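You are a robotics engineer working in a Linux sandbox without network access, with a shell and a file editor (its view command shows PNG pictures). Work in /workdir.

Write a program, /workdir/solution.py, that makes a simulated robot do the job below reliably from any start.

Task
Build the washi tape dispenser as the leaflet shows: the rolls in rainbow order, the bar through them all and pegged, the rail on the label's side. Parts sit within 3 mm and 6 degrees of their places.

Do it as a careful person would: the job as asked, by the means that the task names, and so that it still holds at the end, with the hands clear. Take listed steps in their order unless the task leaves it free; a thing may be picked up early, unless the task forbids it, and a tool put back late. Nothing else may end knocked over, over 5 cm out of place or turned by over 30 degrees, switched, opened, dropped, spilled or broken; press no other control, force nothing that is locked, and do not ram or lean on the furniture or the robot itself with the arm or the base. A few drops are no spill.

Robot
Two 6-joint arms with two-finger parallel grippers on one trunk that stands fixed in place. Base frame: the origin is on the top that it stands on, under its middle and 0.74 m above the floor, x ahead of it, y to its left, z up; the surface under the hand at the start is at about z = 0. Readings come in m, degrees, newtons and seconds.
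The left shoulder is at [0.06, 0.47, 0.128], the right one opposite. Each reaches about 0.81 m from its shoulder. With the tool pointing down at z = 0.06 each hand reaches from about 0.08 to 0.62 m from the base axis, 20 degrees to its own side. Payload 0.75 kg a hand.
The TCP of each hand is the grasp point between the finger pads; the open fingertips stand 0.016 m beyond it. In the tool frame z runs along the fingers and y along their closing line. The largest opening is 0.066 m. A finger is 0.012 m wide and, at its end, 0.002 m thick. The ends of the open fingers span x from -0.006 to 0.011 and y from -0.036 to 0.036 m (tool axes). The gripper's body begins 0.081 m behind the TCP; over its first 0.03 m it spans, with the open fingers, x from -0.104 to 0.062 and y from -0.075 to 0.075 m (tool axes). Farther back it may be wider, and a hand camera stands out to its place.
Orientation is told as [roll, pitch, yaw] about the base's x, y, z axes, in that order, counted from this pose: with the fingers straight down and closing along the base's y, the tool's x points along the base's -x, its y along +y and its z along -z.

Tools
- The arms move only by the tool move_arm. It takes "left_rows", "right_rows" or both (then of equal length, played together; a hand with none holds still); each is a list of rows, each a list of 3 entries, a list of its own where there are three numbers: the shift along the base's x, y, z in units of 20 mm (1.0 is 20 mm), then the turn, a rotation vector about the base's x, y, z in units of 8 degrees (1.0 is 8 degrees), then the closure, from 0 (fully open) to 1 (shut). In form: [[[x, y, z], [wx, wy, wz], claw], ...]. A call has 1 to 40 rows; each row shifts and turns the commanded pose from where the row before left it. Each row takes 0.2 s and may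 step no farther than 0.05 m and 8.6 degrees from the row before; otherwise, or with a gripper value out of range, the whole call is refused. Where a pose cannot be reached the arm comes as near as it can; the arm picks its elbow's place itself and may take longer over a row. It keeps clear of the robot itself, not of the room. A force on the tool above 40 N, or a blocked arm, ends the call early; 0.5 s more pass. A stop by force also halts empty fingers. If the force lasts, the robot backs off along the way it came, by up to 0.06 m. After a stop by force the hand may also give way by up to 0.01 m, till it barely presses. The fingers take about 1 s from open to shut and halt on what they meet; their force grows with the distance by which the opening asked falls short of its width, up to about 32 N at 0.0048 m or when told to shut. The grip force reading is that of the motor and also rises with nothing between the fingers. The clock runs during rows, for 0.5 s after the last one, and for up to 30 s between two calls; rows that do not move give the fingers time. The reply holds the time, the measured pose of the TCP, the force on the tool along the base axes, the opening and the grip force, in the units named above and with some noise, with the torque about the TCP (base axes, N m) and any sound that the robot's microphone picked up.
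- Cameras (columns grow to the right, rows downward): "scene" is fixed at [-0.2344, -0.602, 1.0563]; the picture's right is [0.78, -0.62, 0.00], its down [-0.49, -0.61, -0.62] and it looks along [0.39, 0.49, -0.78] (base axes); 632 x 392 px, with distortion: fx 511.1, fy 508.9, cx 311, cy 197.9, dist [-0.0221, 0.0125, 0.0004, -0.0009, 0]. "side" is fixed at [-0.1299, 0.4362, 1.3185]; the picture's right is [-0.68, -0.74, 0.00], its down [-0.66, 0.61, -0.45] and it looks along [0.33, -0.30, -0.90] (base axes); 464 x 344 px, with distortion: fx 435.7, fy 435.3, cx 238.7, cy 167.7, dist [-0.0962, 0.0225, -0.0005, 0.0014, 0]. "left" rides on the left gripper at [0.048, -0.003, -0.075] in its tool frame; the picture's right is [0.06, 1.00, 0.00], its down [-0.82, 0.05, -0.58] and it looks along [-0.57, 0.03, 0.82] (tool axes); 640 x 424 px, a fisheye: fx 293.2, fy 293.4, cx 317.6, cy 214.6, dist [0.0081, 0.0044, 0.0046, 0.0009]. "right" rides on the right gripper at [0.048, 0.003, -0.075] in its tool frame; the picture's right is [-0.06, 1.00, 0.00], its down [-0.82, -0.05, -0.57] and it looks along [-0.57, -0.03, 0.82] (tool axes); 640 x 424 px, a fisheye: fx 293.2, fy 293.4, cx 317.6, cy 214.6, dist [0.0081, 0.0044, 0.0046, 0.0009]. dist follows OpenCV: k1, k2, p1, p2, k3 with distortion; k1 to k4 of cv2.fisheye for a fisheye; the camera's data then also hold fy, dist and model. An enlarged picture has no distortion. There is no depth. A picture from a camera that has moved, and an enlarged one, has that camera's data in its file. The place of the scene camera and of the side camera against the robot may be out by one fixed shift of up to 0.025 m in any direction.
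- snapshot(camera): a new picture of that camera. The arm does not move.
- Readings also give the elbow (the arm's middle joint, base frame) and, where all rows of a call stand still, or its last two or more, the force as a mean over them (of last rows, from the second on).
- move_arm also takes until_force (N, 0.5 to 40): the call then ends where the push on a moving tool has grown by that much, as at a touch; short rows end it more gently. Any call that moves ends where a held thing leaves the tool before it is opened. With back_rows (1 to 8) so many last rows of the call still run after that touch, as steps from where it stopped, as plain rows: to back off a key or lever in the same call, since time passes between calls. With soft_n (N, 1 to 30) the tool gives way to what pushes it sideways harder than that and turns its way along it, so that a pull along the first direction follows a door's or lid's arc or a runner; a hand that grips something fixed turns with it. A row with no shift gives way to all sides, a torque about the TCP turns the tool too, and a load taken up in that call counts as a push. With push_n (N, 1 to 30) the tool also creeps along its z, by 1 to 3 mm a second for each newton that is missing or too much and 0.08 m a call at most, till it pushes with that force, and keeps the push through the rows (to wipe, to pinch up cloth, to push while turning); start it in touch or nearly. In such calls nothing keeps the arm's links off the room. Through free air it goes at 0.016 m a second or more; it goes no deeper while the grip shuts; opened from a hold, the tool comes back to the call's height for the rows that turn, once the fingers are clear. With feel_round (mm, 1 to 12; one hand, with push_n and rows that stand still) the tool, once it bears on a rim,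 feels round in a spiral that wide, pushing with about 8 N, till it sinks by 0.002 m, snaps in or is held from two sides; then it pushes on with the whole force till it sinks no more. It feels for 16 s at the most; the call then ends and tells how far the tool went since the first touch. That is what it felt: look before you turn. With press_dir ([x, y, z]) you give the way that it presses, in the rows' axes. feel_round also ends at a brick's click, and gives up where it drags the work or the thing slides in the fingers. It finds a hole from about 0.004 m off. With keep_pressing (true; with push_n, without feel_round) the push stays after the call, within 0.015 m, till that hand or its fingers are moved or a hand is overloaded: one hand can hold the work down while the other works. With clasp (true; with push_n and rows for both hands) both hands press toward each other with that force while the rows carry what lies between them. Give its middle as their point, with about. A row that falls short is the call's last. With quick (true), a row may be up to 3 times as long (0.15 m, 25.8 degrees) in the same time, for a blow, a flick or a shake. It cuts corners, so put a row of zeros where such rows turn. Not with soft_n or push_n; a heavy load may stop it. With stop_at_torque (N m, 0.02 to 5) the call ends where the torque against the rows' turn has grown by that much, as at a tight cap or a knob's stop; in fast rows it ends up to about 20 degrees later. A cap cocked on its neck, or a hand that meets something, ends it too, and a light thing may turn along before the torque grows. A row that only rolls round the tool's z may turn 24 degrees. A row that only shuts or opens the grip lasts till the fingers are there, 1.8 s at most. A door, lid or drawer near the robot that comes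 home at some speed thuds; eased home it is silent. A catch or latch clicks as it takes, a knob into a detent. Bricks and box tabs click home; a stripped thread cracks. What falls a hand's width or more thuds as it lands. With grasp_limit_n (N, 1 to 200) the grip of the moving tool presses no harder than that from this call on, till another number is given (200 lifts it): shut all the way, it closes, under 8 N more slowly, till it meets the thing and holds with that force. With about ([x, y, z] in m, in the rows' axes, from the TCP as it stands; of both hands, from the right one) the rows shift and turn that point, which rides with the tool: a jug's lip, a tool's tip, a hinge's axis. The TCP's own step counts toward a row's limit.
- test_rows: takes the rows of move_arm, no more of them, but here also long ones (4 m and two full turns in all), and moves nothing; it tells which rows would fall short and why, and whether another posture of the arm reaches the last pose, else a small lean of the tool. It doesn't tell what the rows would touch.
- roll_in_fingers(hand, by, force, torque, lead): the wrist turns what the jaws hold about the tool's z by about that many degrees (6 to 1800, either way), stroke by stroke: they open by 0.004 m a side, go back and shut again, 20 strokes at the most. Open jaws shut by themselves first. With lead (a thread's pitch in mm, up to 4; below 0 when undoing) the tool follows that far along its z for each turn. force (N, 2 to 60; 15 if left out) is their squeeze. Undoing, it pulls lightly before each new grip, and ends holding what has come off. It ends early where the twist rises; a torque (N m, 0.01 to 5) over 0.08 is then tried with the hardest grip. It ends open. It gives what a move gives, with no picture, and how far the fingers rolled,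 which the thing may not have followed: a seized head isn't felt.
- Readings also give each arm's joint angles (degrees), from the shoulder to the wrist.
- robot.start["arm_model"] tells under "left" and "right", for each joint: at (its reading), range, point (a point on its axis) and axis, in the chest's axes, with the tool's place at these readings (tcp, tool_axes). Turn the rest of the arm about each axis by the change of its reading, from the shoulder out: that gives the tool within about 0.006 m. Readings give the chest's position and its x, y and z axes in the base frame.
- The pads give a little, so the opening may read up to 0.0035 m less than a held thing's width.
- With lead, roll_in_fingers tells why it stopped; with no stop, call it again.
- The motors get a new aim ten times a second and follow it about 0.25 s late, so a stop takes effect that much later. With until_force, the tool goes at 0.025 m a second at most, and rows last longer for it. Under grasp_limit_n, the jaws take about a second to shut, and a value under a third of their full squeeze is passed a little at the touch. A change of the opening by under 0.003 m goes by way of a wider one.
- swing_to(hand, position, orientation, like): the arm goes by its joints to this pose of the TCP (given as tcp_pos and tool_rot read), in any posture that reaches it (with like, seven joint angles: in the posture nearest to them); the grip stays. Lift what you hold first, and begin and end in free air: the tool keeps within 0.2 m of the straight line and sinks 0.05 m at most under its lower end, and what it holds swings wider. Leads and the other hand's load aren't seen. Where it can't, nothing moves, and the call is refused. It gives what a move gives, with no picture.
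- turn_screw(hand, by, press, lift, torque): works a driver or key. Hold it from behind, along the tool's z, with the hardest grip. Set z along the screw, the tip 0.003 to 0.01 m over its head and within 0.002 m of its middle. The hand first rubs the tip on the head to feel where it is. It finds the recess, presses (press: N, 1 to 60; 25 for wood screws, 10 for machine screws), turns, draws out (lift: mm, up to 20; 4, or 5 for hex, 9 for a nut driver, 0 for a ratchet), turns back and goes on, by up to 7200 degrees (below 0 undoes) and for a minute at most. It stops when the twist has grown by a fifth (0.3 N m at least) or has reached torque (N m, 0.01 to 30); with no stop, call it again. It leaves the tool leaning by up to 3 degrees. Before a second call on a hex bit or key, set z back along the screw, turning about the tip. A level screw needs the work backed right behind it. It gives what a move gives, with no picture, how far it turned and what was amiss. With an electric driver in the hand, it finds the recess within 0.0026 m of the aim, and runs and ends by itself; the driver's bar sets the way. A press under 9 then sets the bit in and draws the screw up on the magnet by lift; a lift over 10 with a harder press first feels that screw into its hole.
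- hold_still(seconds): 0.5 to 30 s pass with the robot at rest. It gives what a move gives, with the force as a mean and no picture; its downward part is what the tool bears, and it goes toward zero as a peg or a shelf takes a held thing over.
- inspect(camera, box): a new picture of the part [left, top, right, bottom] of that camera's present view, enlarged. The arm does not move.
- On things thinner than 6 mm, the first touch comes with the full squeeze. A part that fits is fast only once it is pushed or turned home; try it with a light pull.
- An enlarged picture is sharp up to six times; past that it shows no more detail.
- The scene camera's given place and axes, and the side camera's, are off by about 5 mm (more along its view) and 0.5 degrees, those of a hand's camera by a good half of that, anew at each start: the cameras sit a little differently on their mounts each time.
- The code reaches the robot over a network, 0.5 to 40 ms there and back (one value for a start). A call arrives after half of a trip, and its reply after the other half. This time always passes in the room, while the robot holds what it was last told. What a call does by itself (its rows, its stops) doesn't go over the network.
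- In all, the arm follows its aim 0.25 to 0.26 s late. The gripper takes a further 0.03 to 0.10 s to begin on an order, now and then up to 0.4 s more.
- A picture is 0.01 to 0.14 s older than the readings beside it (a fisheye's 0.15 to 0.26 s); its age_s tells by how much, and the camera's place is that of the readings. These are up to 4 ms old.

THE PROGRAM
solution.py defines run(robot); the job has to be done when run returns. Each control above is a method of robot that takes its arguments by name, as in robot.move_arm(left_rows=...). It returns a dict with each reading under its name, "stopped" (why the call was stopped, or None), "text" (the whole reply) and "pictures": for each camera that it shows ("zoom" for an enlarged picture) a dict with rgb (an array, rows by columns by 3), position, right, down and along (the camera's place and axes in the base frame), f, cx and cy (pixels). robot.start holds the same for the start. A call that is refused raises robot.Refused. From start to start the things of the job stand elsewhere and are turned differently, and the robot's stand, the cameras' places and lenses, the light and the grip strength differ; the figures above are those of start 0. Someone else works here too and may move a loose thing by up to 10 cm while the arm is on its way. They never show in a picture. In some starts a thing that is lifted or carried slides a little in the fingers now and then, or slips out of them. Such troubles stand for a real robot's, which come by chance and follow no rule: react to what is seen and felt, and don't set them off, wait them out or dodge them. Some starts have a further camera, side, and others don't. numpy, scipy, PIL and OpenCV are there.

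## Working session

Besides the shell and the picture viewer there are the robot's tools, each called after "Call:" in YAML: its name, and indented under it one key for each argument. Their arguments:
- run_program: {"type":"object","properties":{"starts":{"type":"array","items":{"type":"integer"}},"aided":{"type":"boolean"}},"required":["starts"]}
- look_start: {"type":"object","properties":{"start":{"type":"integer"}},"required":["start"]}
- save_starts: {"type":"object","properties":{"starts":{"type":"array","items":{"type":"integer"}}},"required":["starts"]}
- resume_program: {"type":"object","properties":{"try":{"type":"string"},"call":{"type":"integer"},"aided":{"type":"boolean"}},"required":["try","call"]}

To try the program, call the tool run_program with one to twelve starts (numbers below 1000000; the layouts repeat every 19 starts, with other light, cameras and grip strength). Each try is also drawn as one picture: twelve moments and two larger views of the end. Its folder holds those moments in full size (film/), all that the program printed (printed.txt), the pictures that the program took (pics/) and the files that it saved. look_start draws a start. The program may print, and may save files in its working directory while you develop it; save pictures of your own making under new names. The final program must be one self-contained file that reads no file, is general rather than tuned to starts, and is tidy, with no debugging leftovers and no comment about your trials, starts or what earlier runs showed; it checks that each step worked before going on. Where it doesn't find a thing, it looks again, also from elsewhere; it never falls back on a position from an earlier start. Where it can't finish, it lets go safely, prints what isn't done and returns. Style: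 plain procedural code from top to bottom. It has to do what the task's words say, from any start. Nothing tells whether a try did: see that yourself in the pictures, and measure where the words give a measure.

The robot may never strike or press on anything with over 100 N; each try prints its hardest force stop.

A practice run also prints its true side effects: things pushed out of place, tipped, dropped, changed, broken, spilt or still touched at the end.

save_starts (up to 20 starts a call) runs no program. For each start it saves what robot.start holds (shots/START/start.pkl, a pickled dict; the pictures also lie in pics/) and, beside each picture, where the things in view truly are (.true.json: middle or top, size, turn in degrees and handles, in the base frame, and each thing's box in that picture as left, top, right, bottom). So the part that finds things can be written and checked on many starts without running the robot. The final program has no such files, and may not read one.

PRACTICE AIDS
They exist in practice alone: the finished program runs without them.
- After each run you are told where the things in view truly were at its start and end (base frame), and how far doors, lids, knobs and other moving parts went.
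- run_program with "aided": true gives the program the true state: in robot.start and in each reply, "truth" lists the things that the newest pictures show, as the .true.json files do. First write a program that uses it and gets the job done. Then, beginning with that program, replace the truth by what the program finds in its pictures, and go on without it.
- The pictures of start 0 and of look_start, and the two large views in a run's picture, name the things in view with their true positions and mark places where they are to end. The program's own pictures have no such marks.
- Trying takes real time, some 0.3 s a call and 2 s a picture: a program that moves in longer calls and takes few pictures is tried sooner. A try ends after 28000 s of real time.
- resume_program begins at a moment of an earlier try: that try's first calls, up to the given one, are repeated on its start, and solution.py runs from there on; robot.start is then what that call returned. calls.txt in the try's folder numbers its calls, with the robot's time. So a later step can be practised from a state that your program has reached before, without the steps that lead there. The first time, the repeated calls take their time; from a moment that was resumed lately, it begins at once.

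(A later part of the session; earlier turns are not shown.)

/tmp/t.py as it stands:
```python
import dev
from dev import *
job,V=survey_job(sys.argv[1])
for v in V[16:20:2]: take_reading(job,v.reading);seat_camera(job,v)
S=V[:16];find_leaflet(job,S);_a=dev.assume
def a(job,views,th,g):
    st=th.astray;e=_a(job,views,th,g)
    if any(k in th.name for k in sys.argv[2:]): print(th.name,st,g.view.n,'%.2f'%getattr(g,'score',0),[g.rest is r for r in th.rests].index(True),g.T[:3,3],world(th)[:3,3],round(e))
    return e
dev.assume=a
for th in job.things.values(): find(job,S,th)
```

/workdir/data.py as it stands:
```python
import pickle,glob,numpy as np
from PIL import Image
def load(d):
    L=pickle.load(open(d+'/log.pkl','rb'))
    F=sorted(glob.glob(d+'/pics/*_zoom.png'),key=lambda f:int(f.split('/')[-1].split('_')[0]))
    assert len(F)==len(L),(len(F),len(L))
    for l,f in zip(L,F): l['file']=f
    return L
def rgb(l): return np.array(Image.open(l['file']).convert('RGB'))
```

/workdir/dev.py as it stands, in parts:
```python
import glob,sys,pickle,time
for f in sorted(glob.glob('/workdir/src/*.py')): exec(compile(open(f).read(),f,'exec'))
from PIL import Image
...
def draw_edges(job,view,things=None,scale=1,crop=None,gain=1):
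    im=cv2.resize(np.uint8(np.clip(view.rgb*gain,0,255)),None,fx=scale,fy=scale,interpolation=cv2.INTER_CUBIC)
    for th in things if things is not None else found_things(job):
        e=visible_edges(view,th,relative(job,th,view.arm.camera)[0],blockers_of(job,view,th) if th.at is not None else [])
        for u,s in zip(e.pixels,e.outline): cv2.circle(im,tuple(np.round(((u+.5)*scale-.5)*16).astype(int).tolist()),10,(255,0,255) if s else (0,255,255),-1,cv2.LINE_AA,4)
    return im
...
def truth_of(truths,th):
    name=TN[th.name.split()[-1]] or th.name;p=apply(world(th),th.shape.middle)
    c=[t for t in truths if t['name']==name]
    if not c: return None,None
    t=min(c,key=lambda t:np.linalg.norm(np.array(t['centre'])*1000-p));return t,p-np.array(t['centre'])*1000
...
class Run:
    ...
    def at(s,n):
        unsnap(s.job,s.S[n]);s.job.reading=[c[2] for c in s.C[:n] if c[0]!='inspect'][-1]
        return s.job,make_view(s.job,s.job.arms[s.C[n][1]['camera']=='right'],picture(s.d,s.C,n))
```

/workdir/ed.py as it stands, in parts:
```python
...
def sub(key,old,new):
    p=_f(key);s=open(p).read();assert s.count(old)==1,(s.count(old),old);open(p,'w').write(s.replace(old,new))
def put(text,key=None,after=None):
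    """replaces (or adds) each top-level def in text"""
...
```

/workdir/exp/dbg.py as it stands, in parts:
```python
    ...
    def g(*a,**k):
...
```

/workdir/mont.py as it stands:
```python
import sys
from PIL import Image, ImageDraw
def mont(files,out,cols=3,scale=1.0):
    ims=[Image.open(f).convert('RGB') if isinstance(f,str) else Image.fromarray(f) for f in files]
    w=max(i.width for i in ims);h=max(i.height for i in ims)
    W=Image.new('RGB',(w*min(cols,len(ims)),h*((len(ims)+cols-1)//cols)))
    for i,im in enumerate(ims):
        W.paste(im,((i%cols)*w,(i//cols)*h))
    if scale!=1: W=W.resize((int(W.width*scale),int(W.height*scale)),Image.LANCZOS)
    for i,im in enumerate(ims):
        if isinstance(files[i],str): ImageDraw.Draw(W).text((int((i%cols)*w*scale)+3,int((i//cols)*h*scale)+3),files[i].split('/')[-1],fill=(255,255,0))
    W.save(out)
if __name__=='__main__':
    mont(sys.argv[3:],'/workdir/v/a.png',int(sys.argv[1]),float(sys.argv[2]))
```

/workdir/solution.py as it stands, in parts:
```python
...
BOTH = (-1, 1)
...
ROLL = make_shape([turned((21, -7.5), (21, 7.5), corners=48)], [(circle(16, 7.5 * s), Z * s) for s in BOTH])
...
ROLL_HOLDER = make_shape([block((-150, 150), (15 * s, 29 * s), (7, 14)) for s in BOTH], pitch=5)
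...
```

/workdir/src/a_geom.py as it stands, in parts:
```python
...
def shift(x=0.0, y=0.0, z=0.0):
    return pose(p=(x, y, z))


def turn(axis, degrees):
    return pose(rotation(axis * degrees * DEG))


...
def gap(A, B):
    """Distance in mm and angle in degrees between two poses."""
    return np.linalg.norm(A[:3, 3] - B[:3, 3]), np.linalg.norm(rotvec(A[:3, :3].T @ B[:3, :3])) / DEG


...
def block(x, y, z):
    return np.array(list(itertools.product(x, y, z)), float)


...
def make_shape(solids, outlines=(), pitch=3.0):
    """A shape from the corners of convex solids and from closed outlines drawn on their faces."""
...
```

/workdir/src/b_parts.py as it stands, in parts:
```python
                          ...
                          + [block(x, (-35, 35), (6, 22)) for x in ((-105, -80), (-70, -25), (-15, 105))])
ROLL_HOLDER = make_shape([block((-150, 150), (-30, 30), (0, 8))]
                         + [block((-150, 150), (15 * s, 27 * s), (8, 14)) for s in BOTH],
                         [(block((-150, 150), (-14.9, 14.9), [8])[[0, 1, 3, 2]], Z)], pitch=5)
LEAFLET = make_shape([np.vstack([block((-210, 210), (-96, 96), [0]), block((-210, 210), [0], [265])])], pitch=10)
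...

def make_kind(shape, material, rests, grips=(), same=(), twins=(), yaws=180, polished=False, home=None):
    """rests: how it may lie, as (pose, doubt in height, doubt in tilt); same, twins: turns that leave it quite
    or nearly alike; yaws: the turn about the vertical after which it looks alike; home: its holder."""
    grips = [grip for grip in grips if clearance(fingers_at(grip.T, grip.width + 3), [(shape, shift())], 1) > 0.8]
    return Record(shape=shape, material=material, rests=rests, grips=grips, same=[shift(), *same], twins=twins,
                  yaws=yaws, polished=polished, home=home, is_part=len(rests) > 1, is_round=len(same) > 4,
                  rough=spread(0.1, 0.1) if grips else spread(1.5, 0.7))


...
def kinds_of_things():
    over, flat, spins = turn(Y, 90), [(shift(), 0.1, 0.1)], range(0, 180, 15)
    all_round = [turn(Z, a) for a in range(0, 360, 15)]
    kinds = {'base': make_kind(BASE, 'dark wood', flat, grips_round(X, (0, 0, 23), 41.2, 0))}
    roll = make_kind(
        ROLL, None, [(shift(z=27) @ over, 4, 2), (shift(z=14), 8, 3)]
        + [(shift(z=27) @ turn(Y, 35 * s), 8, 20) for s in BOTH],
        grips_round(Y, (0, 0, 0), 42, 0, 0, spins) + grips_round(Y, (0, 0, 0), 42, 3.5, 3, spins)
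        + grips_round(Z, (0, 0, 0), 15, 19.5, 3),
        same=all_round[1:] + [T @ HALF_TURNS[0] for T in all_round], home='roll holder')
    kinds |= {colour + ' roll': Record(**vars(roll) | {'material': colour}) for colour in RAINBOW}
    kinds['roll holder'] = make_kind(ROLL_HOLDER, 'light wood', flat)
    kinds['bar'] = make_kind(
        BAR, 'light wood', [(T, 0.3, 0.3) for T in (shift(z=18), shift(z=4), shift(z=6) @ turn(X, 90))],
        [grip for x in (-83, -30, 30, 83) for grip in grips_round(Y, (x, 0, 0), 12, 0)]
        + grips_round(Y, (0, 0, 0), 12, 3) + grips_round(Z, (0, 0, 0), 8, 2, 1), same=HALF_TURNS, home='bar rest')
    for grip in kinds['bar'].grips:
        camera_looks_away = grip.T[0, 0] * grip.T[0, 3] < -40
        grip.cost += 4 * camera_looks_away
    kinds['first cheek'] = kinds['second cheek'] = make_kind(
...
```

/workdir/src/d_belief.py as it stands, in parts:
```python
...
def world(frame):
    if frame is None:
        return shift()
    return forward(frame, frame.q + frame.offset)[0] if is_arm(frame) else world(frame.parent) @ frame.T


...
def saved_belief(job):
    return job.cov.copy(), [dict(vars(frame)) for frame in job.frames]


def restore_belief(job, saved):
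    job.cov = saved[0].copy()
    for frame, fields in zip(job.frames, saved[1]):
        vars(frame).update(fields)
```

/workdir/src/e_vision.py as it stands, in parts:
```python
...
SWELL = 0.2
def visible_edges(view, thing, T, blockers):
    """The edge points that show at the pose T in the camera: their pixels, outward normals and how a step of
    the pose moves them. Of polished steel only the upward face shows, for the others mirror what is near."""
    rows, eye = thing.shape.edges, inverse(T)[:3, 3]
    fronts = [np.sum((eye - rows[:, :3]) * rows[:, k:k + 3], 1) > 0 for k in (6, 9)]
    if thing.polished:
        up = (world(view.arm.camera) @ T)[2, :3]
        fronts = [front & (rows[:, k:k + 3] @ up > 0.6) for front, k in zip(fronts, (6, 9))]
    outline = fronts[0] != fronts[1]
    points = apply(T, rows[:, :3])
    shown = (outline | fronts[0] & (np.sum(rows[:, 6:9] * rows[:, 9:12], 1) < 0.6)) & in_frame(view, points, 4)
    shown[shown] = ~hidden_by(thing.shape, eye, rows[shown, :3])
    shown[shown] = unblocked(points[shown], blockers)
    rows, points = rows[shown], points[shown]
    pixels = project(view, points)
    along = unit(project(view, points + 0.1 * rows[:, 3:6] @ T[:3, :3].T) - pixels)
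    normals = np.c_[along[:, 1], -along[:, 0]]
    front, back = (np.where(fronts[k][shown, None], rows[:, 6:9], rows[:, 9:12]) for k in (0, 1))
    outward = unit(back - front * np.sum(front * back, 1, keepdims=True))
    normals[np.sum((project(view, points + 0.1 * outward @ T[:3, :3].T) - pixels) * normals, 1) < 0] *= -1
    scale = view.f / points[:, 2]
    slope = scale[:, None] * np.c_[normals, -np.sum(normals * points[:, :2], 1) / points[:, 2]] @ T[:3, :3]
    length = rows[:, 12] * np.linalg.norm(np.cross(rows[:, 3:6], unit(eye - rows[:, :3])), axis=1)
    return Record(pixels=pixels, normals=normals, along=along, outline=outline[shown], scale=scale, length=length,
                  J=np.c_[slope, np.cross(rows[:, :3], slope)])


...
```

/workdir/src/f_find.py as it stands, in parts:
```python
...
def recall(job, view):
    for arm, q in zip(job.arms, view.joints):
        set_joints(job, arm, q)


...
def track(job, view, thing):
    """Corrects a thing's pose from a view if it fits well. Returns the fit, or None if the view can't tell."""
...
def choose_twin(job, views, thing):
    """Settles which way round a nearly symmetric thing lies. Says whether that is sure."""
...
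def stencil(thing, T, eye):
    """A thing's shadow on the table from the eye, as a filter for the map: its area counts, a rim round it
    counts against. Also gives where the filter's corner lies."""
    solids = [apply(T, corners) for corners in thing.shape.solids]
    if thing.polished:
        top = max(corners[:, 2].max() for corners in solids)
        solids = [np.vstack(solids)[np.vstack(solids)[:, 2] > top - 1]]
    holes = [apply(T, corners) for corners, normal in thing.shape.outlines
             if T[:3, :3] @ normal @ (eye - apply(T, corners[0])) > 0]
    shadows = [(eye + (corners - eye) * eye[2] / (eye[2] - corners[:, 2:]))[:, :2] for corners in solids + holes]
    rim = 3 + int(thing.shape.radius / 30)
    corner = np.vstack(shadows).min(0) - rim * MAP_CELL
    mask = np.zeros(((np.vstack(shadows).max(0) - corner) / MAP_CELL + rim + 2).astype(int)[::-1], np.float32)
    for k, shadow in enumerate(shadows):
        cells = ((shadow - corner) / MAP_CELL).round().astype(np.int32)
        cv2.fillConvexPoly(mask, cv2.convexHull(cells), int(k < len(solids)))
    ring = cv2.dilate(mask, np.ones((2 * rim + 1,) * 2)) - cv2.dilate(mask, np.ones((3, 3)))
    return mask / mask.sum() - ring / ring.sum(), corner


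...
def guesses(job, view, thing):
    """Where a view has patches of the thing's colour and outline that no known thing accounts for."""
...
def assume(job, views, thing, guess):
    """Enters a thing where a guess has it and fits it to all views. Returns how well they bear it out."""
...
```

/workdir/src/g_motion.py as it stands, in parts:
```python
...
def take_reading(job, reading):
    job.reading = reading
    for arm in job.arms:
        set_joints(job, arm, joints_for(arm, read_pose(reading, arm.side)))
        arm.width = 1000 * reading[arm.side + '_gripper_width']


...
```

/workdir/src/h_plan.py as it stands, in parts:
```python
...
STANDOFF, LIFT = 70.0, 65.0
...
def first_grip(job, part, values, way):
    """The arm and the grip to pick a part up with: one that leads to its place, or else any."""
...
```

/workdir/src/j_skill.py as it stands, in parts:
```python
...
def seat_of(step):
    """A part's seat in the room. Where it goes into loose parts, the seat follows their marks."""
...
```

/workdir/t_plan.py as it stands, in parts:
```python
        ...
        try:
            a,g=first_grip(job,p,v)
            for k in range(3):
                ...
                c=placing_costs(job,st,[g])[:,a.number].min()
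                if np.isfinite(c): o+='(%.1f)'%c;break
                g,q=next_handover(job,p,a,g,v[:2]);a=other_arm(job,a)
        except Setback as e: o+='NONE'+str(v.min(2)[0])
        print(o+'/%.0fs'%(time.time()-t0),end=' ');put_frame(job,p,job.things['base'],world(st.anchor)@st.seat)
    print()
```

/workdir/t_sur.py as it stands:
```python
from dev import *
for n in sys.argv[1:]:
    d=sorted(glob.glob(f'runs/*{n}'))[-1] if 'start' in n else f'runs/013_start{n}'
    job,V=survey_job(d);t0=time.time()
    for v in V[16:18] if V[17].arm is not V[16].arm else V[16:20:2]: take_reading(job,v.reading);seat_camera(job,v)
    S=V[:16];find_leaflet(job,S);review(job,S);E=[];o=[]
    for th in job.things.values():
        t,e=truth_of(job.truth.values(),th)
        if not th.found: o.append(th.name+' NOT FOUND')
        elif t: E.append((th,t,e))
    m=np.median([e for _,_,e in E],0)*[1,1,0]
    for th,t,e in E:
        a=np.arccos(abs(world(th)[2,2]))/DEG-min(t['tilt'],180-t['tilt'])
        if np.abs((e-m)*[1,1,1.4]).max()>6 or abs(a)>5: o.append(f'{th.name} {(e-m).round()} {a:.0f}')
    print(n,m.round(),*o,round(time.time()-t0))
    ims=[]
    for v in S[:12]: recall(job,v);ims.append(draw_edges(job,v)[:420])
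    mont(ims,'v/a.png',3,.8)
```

```bash
cd /workdir && python3 ed.py track assume find review miss_thing && grep -n "SWELL\|information\[6, 6\]" src/*.py
```

```text
def track(job, view, thing):
    """Corrects a thing's pose from a view if it fits well. Returns the fit, or None if the view can't tell."""
    T, H = relative(job, thing, view.arm.camera)
    if not in_frame(view, apply(T, thing.shape.points)).any():
        return None
    blockers, best = blockers_of(job, view, thing), None
    for slack in slacks_of(job, thing):
        fit = fit_edges(job, view, thing, T, H @ job.cov @ H.T + slack, blockers)
        if fit is None or fit.length < 0.8 * thing.shape.radius:
            break
        fit.slack, strained = slack, (best or fit).strain > 20
        if best is None or (fit.evidence > best.evidence + (-0.04 if strained else 0.12) * best.length
                            and fit.support > (0.65 if is_good(best) else 0.6)):
            best = fit
        if not strained and (is_good(fit) and fit.support > 0.85 or fit.length < 2 * thing.shape.radius):
            break
    if is_good(best):
        loosen(job, thing, best.slack)
        absorb(job, H, best, thing.rough)
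        return best
    return best if best is not None and best.length > 2 * thing.shape.radius else None

def assume(job, views, thing, guess):
    """Enters a thing where a guess has it and fits it to all views. Returns how well they bear it out."""
    recall(job, guess.view)
    height, tilt = np.maximum(guess.rest[1:], (15, 10)) if thing.astray else guess.rest[1:]
    put_frame(job, thing, None, guess.T)
    loosen(job, thing, level_doubt(thing, (0, 0, height), (tilt, tilt, 0)))
    T, H = relative(job, thing, guess.view.arm.camera)
    toward, ranging = unit(inverse(T)[:3, 3]), np.eye(6)
    ranging[:3, :3] = np.outer(toward, guess.T[2, :3]) / (toward @ guess.T[2, :3])
    cov = (ranging @ H @ job.cov @ H.T @ ranging.T
           + level_doubt(thing, (3, 3, 0), (0, 0, np.clip(500 / thing.shape.radius, 4, 20))))
    fit = fit_edges(job, guess.view, thing, T, cov, blockers_of(job, guess.view, thing))
    if not is_good(fit) or fit.length < 2 * thing.shape.radius or fit.colour < 0.45 or fit.contrast < 0.1:
        return 0
    loosen(job, thing, level_doubt(thing, (60, 60, 0), (0, 0, 20)))
    absorb(job, H, fit, thing.rough)
    evidence = fit.evidence
    for view in sorted(views, key=lambda view: (view.arm is not guess.view.arm,
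                                                np.abs(np.subtract(view.joints, guess.view.joints)).sum())):
        recall(job, view)
        fit = track(job, view, thing) if view is not guess.view else None
        evidence += fit.evidence if fit else 0
    double = any(each.shape is thing.shape and gap(world(each), world(thing))[0] < 0.5 * thing.shape.radius
                 for each in found_things(job))
    return 0 if double else evidence

def find(job, views, thing):
    """Looks for a thing in some views and enters it into the filter. True if it was found."""
    tries = []
    for view in views:
        recall(job, view)
        tries += [guess for guess in guesses(job, view, thing) if guess.score > 0.35]
    tries = sorted(tries, key=lambda guess: -guess.score)[:3 + 2 * len(thing.rests)]
    if thing.astray:
        tries += [Record(T=T, view=view, rest=thing.rests[0])
                  for T in (world(thing), world(job.things['base']) @ thing.seat) for view in views]
    before = best = saved_belief(job)
    most, holder = thing.shape.radius, job.things.get(thing.home)
    for guess in tries:
        evidence = assume(job, views, thing, guess) * (1 - 0.003 * guess.rest[2])
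        if holder and (not holder.found or gap(guess.T, world(holder))[0] < holder.shape.radius):
            evidence *= 1.7 if guess.rest is thing.rests[0] else 1.35
        if evidence > most:
            most, best = evidence, saved_belief(job)
        restore_belief(job, before)
    restore_belief(job, best)
    thing.found = best is not before
    if thing.found:
        thing.known = False
        choose_twin(job, views, thing)
    take_reading(job, job.reading)
    return thing.found

def review(job, views):
    """Follows the loose things through some views and looks for those that are not where they were."""
    for thing in sorted(found_things(job), key=lambda thing: -thing.shape.radius):
        fits = tracks(job, views, thing) if thing.parent is None else []
        if fits and not any(map(is_good, fits)):
            miss_thing(job, thing)
    for thing in 2 * list(job.things.values()):
        if not thing.found:
            find(job, views, thing)
    take_reading(job, job.reading)

def miss_thing(job, thing):
    """Enters a thing as missing; a part may then lie in any way, also on other things."""
    attach(job, thing, None)
    thing.found, thing.astray = False, thing.is_part

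src/e_vision.py:90:SWELL = 0.2
src/e_vision.py:154:    firmness, reach = block_diag(np.linalg.inv(cov), SWELL ** -2), None
src/e_vision.py:180:    free = np.c_[np.eye(6), -information[:6, 6] / (information[6, 6] + 1)]
```

```bash
cd /workdir && cat > /tmp/e.py <<'EOF'
from ed import *
sub('e_',"(information[6, 6] + 1)]","(information[6, 6] + (SWELL * edges.scale.mean()) ** -2)]")
EOF
./py /tmp/e.py; ./py t_sur.py 19 23 27 28 > /tmp/a & ./py t_sur.py 31 34 36 35 >/tmp/b; wait; cat /tmp/a /tmp/b; echo; sed -i 's/(best or fit).strain > 20/(best or fit).strain > 20 and thing.astray/' src/f_find.py;  ./py t_sur.py 19 23 27 28 > /tmp/a & ./py t_sur.py 31 34 36 35 >/tmp/b; wait; cat /tmp/a /tmp/b; ./py /tmp/t.py runs/013_start31 rail 'roll holder' | head -30
```

```text
19 [-1.  3. -0.] violet roll [ 0.  1. -2.] -11 first peg [13. -0.  0.] -0 34
23 [1. 1. 0.] yellow roll [-2.  3.  5.] -2 green roll [-1. -1. -4.] -2 blue roll [  1.  -1. -11.] -3 second cheek [ 1.  3. -1.] 5 rail [ 193. 1055.  -15.] 87 34
27 [1. 1. 0.] roll holder NOT FOUND red roll [-1. -0. -3.] -6 32
28 [7. 1. 0.] red roll [  6.   0. -16.] -4 yellow roll [ 4. -0. -8.] -5 green roll [  4.  -2. -10.] -0 blue roll [ 2.  1. -5.] -2 second cheek [-0.  6.  1.] 1 32
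31 [-1.  2.  0.] roll holder NOT FOUND 39
34 [ 5. -6. -0.] violet roll [ 1.  1. -4.] -6 roll holder [-0. -8.  0.] 0 bar rest [-7. -0. -0.] 0 rail [-7. -0. -0.] 0 32
36 [8. 1. 0.] blue roll [-1.  1. -2.] -6 second cheek [11.  7. -3.] 6 37
35 [ 4. -1.  0.] orange roll [-0.  1.  6.] 1 green roll [-0.  0.  7.] -0 blue roll [-1.  1.  7.] 1 violet roll [-1. -0.  6.] 1 first cheek [ 3.  3. -0.] 7 34

19 [-1.  3. -0.] violet roll [ 0.  1. -2.] -11 first peg [13. -0.  0.] -0 34
23 [ 1.  1. -0.] rail NOT FOUND yellow roll [-0.  0.  7.] -2 green roll [-0.  0. -6.] -3 blue roll [  2.  -4. -10.] -2 second cheek [ 1.  3. -1.] 5 33
27 [1. 1. 0.] roll holder NOT FOUND red roll [-1. -0. -3.] -6 34
28 [7. 1. 0.] red roll [  5.  -0. -16.] -4 yellow roll [ 3. -0. -8.] -5 green roll [  4.  -3. -10.] -0 blue roll [ 2.  0. -5.] -2 roll holder [1. 9. 0.] 0 32
31 [-1.  2.  0.] roll holder NOT FOUND 38
34 [ 5. -6. -0.] violet roll [ 1.  0. -4.] -6 bar rest [-8.  0. -0.] 0 rail [374. 188.   0.] 5 31
36 [9. 1. 0.] blue roll [-1.  1. -2.] -6 second cheek [ 6.  0. -3.] 7 37
35 [ 4. -1.  0.] orange roll [-0.  1.  6.] 1 green roll [-0.  1.  7.] -0 blue roll [-1.  1.  7.] 1 violet roll [-1. -0.  6.] 1 first cheek [ 3.  3. -0.] 7 33
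roll holder False 8 0.40 0 [221.65 191.47   0.  ] [220.98 187.28   0.02] -68
rail False 18 0.59 0 [ 287.72 -248.82   16.  ] [ 286.67 -244.68   16.03] 1357
rail False 9 0.54 0 [ 285.99 -242.79   16.  ] [ 286.59 -244.71   16.04] 1356
rail False 6 0.52 0 [ 285.93 -242.85   16.  ] [ 286.6  -244.79   16.04] 1356
rail False 21 0.40 0 [ 287.52 -245.4    16.  ] [ 286.67 -244.69   16.03] 1356
rail False 12 0.39 0 [ 286.13 -240.79   16.  ] [ 286.63 -244.72   16.04] 1358
```

```bash
cd /workdir && mkdir -p old && sed '/^import pickle, time/,$d' runs/015_start31/solution.py > old/a.py && sed -i "s#for f in sorted(glob.glob('/workdir/src/\*.py'))#import os\nfor f in sorted(glob.glob('/workdir/%s/*.py'%os.environ.get('SRC','src')))#" dev.py && export SRC=old; ./py t_sur.py 19 23 27 28 > /tmp/a & ./py t_sur.py 31 34 36 35 >/tmp/b; wait; cat /tmp/a /tmp/b; SRC=src ./py t_sur.py 28
```

```text
19 [-1.  4. -0.] yellow roll [  1.  13. -15.] -23 violet roll [ 1.  2. -3.] -12 first peg [16. -2. -0.] -1 34
23 [ 4. -1.  0.] red roll [-4.  6.  1.] -0 orange roll [  2.   7. -12.] -48 green roll [-0.  0. -5.] -2 second cheek [ 2.  3. -1.] 6 29
27 [ 6. -1.  0.] red roll [-0.  2. -9.] -4 violet roll [-0. -0. -8.] -6 30
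28 [10. -0. -0.] red roll [  7.  -1. -19.] -6 orange roll [  2.  12. -10.] -4 green roll [  5.  -1. -15.] -1 blue roll [ 1. -1. -5.] -2 violet roll [  3.  14. -18.] -3 second cheek [ 5.  8. -1.] 89 37
31 [ 2.  2. -0.] first cheek [ 4. -0.  0.] 89 32
34 [ 4. -5. -0.] red roll [ 0. -1. -2.] -6 yellow roll [-0.  2. -5.] -1 violet roll [ 2. -0. -5.] -6 parts holder [ 5. -9. -0.] 0 bar rest [-7.  0. -0.] 0 first peg [ 3.  1. -0.] -7 30
36 [10.  2. -0.] 36
35 [ 6. -2.  0.] yellow roll [-3.  2.  5.] -3 first cheek [4. 2. 1.] 8 31
28 [7. 1. 0.] red roll [  5.  -0. -16.] -4 yellow roll [ 3. -0. -8.] -5 green roll [  4.  -3. -10.] -0 blue roll [ 2.  0. -5.] -2 roll holder [1. 9. 0.] 0 33
```

View /workdir/v/a.png

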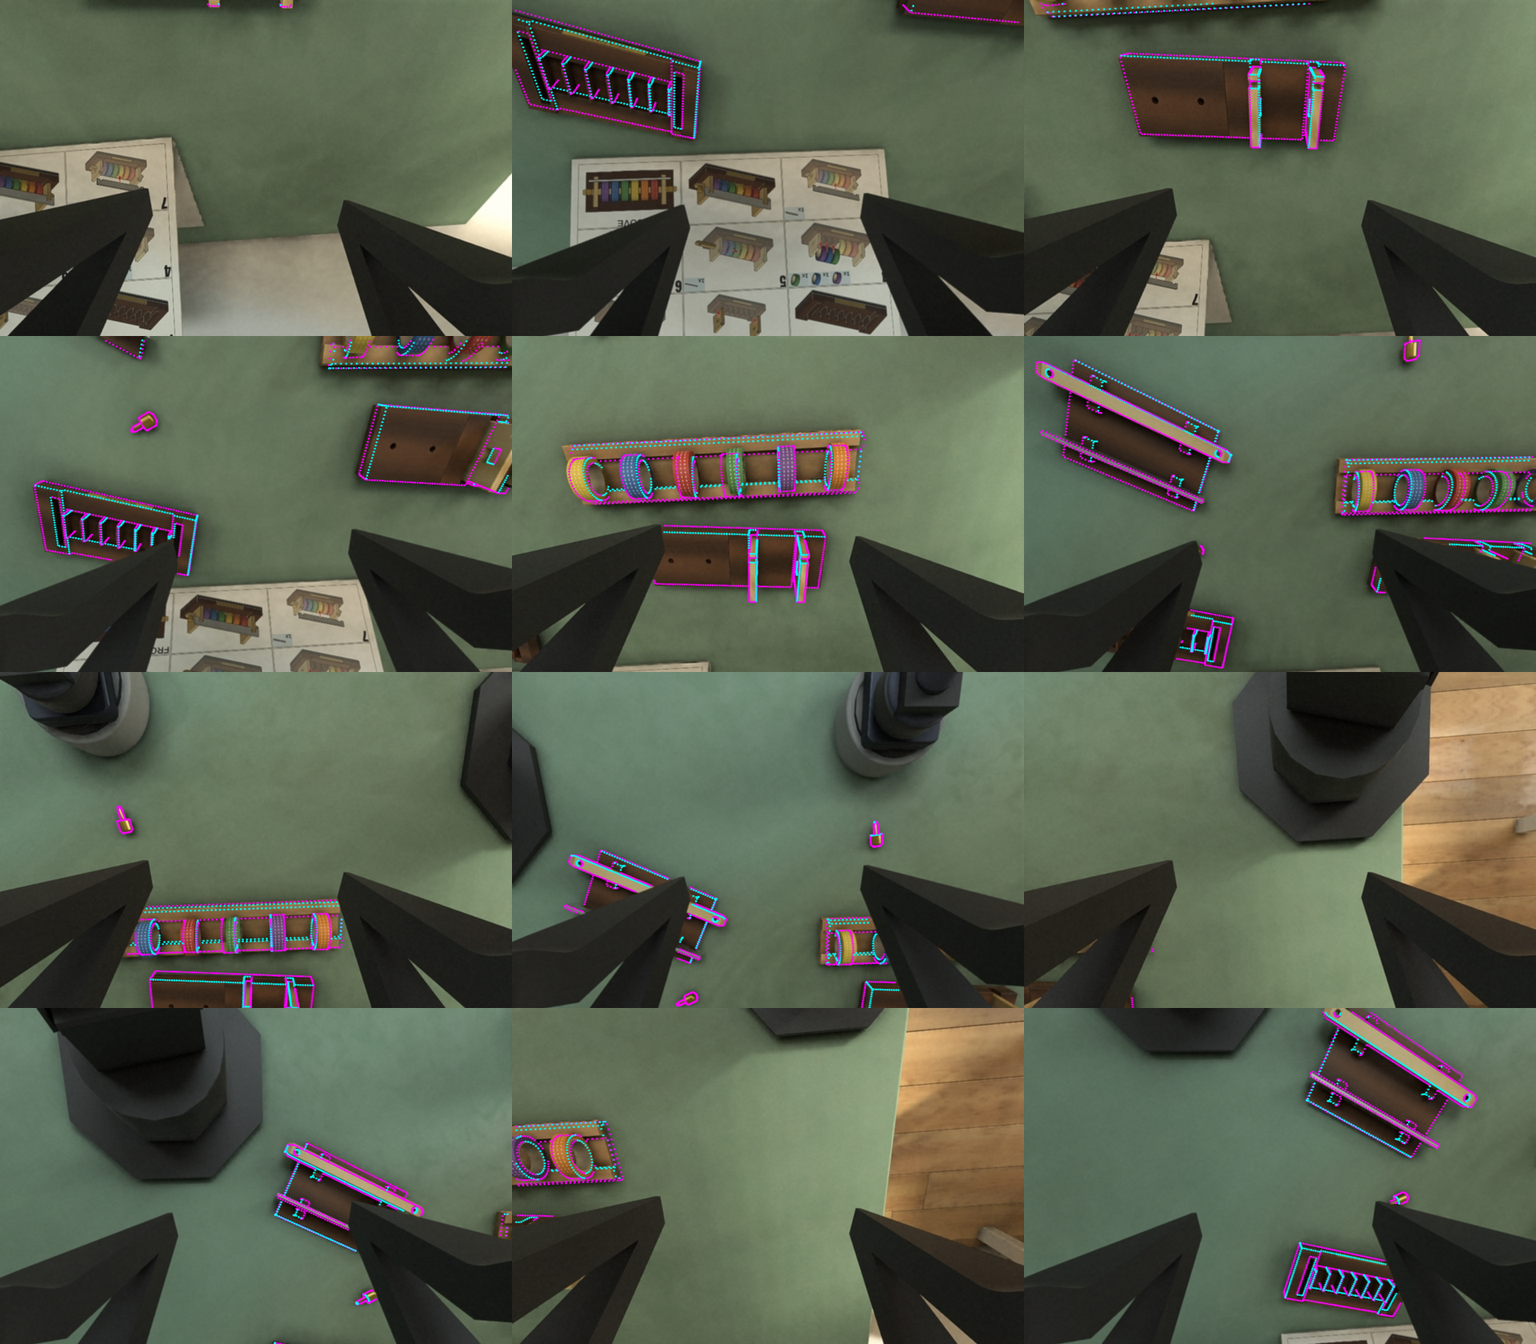

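```bash
cd /workdir && cat > /tmp/t2.py <<'EOF'
from dev import *
ims=[]
for d,n in (('014_start36',177),('014_start36',174),('014_start23',170),('014_start23',174)):
    R=Run(d);job,v=R.at(n);r=job.things['red roll'];h=job.things['roll holder']
    for th in job.things.values():
        if th.shape is ROLL: track(job,v,th)
    tr=R.C[n][2]['truth'];t,e=truth_of(tr,r);H=[x for x in tr if x['name']=='roll holder'][0];print(t['centre'],e,H)
    h.T=shift(*(np.r_[H['centre'][:2],0]*1000+e))@turn(Z,H['yaw'])
    ims.append(draw_edges(job,v,[h],1.1))
mont(ims,'v/a.png',2)
EOF
./py /tmp/t2.py
```

```text
[0.281, 0.199, 0.029] [8.78 1.37 1.33] {'name': 'roll holder', 'centre': [0.29, 0.223, 0.007], 'size': [0.3, 0.06, 0.014], 'yaw': -112.0, 'tilt': 0, 'foot_top_z': [0.0, 0.014]}
[0.281, 0.199, 0.029] [8.52 1.43 1.22] {'name': 'roll holder', 'centre': [0.29, 0.223, 0.007], 'size': [0.3, 0.06, 0.014], 'yaw': -112.0, 'tilt': 0, 'foot_top_z': [0.0, 0.014]}
[0.178, 0.131, 0.029] [ 3.53 -0.85 -0.2 ] {'name': 'roll holder', 'centre': [0.171, 0.155, 0.007], 'size': [0.3, 0.06, 0.014], 'yaw': -76.0, 'tilt': 0, 'foot_top_z': [0.0, 0.014]}
[0.178, 0.131, 0.029] [3.15 1.6  1.1 ] {'name': 'roll holder', 'centre': [0.171, 0.155, 0.007], 'size': [0.3, 0.06, 0.014], 'yaw': -76.0, 'tilt': 0, 'foot_top_z': [0.0, 0.014]}
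```

View /workdir/v/a.png

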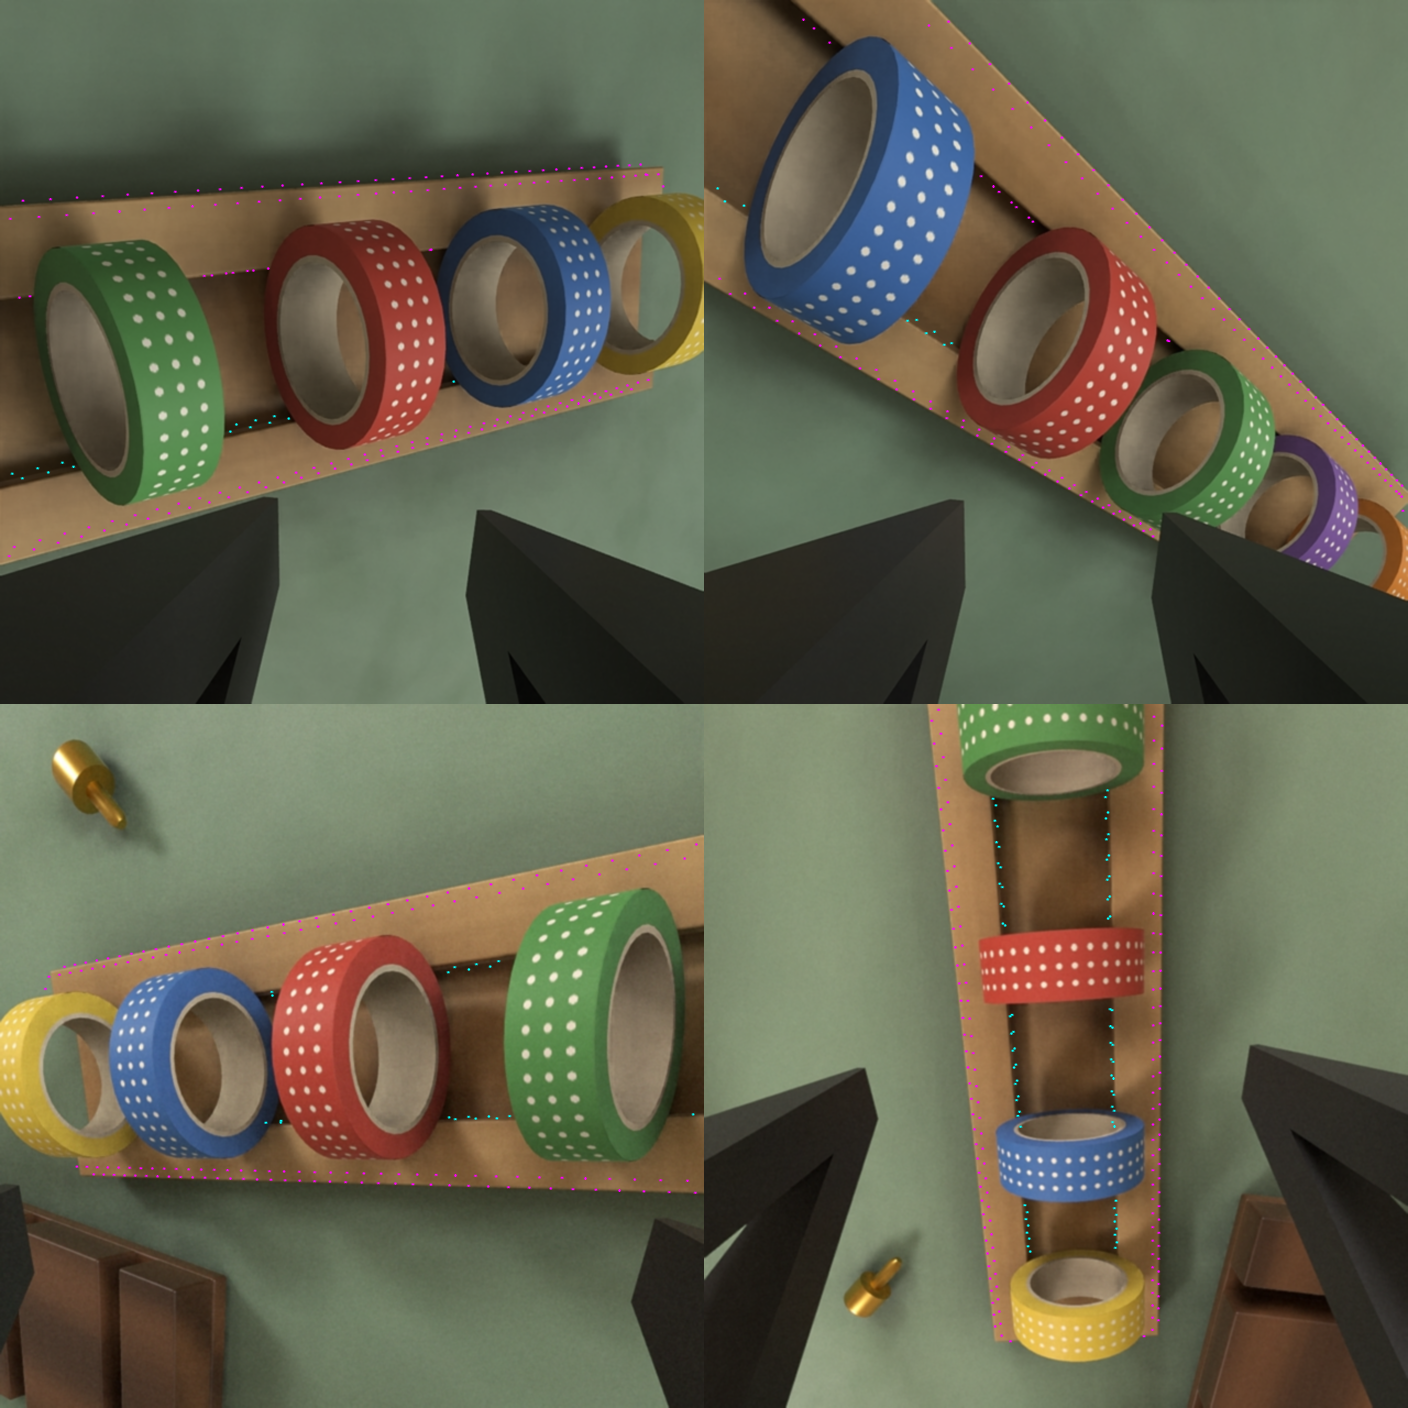

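```bash
cd /workdir && cat > /tmp/e.py <<'EOF'
from ed import *
import glob
sub('b_',"""ROLL_HOLDER = make_shape([block((-150, 150), (-30, 30), (0, 8))]
                         + [block((-150, 150), (15 * s, 27 * s), (8, 14)) for s in BOTH],
                         [(block((-150, 150), (-14.9, 14.9), [8])[[0, 1, 3, 2]], Z)], pitch=5)""",
"""ROLL_HOLDER = make_shape([block((-150, 150), (-30, 30), (0, 7))]
                         + [block((-150, 150), (15 * s, 30 * s), (7, 14)) for s in BOTH], pitch=5)""")
sub('b_',"make_kind(ROLL_HOLDER, 'light wood', flat)","make_kind(ROLL_HOLDER, 'light wood', flat, polished=True)")
sub('b_',"[(shift(z=27) @ over, 4, 2), (shift(z=14), 8, 3)]","[(shift(z=29) @ over, 1, 1.5), (shift(z=21), 3, 3)]")
sub('b_',"(shift(z=27) @ turn(Y, 35 * s), 8, 20)","(shift(z=26) @ turn(Y, 35 * s), 4, 20)")
sub('f_',"solids = [np.vstack(solids)[np.vstack(solids)[:, 2] > top - 1]]","solids = [corners[corners[:, 2] > top - 1] for corners in solids if corners[:, 2].max() > top - 1]")
sub('e_',"Of polished steel only the upward face shows, for the others mirror what is near.","Of some things only the top counts, as their sides lie in shade or mirror what is near.")
sub('e_',"    free = np.c_[np.eye(6), -information[:6, 6] / (information[6, 6] + (SWELL * edges.scale.mean()) ** -2)]\n",
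"""    free = np.c_[np.eye(6), -information[:6, 6] / (information[6, 6] + (SWELL * edges.scale.mean()) ** -2)]
    free *= min(1, edges.scale.mean() / 3) ** 2
""")
for f in glob.glob('src/*.py'):
    s=open(f).read();open(f,'w').write(s.replace('polished','top_only'))
EOF
./py /tmp/e.py; ./py t_sur.py 19 23 27 28 > /tmp/a & ./py t_sur.py 31 34 36 35 >/tmp/b; wait; cat /tmp/a /tmp/b; ./py /tmp/t.py runs/013_start23 rail >/tmp/a & ./py /tmp/t.py runs/013_start34 rail; wait; cat /tmp/a
```

```text
19 [-3.  4. -0.] violet roll [-0.  0.  0.] -7 rail [401. 308.  -0.] 1 36
23 [0. 1. 0.] rail NOT FOUND 34
27 [2. 1. 0.] 30
28 [2. 4. 0.] 32
31 [-2.  3.  0.] 39
34 [ 1. -5.  0.] rail [376. 191.  -0.] 1 30
36 [8. 1. 0.] 36
35 [ 5. -1.  0.] 33
rail False 3 0.53 0 [ 484.31 -119.07   16.  ] [ 482.61 -120.61   15.97] 1523
rail False 15 0.49 0 [ 108.   -299.33   16.  ] [ 102.31 -311.32   16.  ] 504
rail False 23 0.48 1 [446.61 621.92   2.  ] [445.25 621.8    1.95] 286
rail False 2 0.48 0 [ 479.2 -103.    16. ] [ 477.49 -118.59   15.98] 1456
rail False 20 0.45 1 [444.13 623.35   2.  ] [445.21 621.44   1.94] 284
rail False 23 0.42 0 [506.98 533.3   16.  ] [506.98 533.3   16.  ] 0
rail False 12 0.39 0 [ 100.76 -310.37   16.  ] [ 102.21 -311.72   16.  ] 559
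rail False 23 0.51 0 [507.84 542.73  16.  ] [507.84 542.73  16.  ] 0
rail False 23 0.50 1 [517.66 560.33   2.  ] [517.66 560.33   2.  ] 0
rail False 14 0.49 0 [427.74 544.06  16.  ] [427.74 544.06  16.  ] 0
rail False 20 0.49 0 [599.28 542.48  16.  ] [599.28 542.48  16.  ] 0
rail False 14 0.48 1 [440.57 561.81   2.  ] [440.57 561.81   2.  ] 0
rail False 20 0.48 1 [615.57 560.3    2.  ] [615.57 560.3    2.  ] 0
rail False 17 0.47 0 [478.55 542.72  16.  ] [478.55 542.72  16.  ] 0
```

```bash
cd /workdir && cat > /tmp/e.py <<'EOF'
from ed import *
put('''
def odds_of(job, thing, guess):
    """How much a thing is to be expected there: near where it was last, or else upright in its holder."""
    near = thing if thing.astray else job.things.get(thing.home)
    away = gap(guess.T, world(near))[0] if near and (near.found or near.astray) else 0
    return (0.25 + 1 / (1 + (away / 220) ** 4)) * (1.25 if guess.rest is thing.rests[0] else 1 - 0.003 * guess.rest[2])


def find(job, views, thing):
    """Looks for a thing in some views and enters it into the filter. True if it was found."""
    tries = []
    for view in views:
        recall(job, view)
        tries += [guess for guess in guesses(job, view, thing) if guess.score > 0.3]
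    tries = sorted(tries, key=lambda guess: -guess.score * odds_of(job, thing, guess))[:3 + 2 * len(thing.rests)]
    if thing.astray:
        tries += [Record(T=T, view=view, rest=thing.rests[0])
                  for T in (world(thing), world(job.things['base']) @ thing.seat) for view in views]
    before = best = saved_belief(job)
    most = thing.shape.radius / 2
    for guess in tries:
        evidence = odds_of(job, thing, guess) * assume(job, views, thing, guess)
        if evidence > most:
            most, best = evidence, saved_belief(job)
        restore_belief(job, before)
    restore_belief(job, best)
    thing.found, thing.known = best is not before, False
    if thing.found:
        choose_twin(job, views, thing)
    take_reading(job, job.reading)
    return thing.found
''',after='assume')
sub('f_',"(best or fit).strain > 20 and thing.astray","(best or fit).strain > 20")
s=open('t_plan.py').read()
s=s.replace("first_grip(job,p,v)","first_grip(job,p,v,Z*LIFT)").replace("world(st.anchor)@st.seat","seat_of(st)")
s=s.replace("o+='(%.1f)'%c;","o+='(%.1f)'%c+'!'*(p.name=='bar' and g.cost>0);")
open('t_plan.py','w').write(s)
EOF
./py /tmp/e.py; ./py t_sur.py 19 23 27 28 > /tmp/a & ./py t_sur.py 31 34 36 35 >/tmp/b; wait; cat /tmp/a /tmp/b; rm runs/013*/st.pkl; ./py t_plan.py 19 23 27 28 > /tmp/a 2>&1 & ./py t_plan.py 31 34 36 35 >/tmp/b 2>&1; wait; cat /tmp/a /tmp/b
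```

```text
19 [-2.  3. -0.] violet roll [0. 0. 0.] -5 33
23 [1. 1. 0.] 28
27 [2. 1. 0.] 31
28 [1. 4. 0.] 28
31 [-2.  3.  0.] 32
34 [-1. -5.  0.] 29
36 [9. 1. 0.] parts holder [ 7. -5. -0.] 0 37
35 [ 5. -1.  0.] 30
19
  leaflet [617.33 -50.81] [[0.62, -0.054, 0.133]]
  shift right [ 0.  0.  0. -0. -0. 26.] 16
1che:L47R(1.3)/0s 2che:L30(0.6)/0s red :R15(1.0)/1s oran:L45R(0.8)/2s yell:R0(1.4)/1s gree:R30(3.4)/1s blue:R0(1.4)/1s viol:R35(3.6)/1s Traceback (most recent call last):
  File "/workdir/t_plan.py", line 30, in <module>
    if np.isfinite(c): o+='(%.1f)'%c+'!'*(p.name=='bar' and g.cost>0);break
                                     ~~~^^~~~~~~~~~~~~~~~~~~~~~~~~~~~
TypeError: can't multiply sequence by non-int of type 'numpy.bool'
31
  leaflet [ 526.43 -235.41] [[0.525, -0.235, 0.133]]
  shift right [  5.25 -39.65   0.01  -0.     0.    26.  ] 64
1che:L3RL(0.1)/0s 2che:L15(0.1)/0s red :R32(1.1)/1s oran:L0(5.6)/1s yell:R15(0.9)/1s gree:L44R(0.8)/2s blue:R12(0.9)/1s viol:L45R(3.6)/2s Traceback (most recent call last):
  File "/workdir/t_plan.py", line 30, in <module>
    if np.isfinite(c): o+='(%.1f)'%c+'!'*(p.name=='bar' and g.cost>0);break
                                     ~~~^^~~~~~~~~~~~~~~~~~~~~~~~~~~~
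TypeError: can't multiply sequence by non-int of type 'numpy.bool'
```

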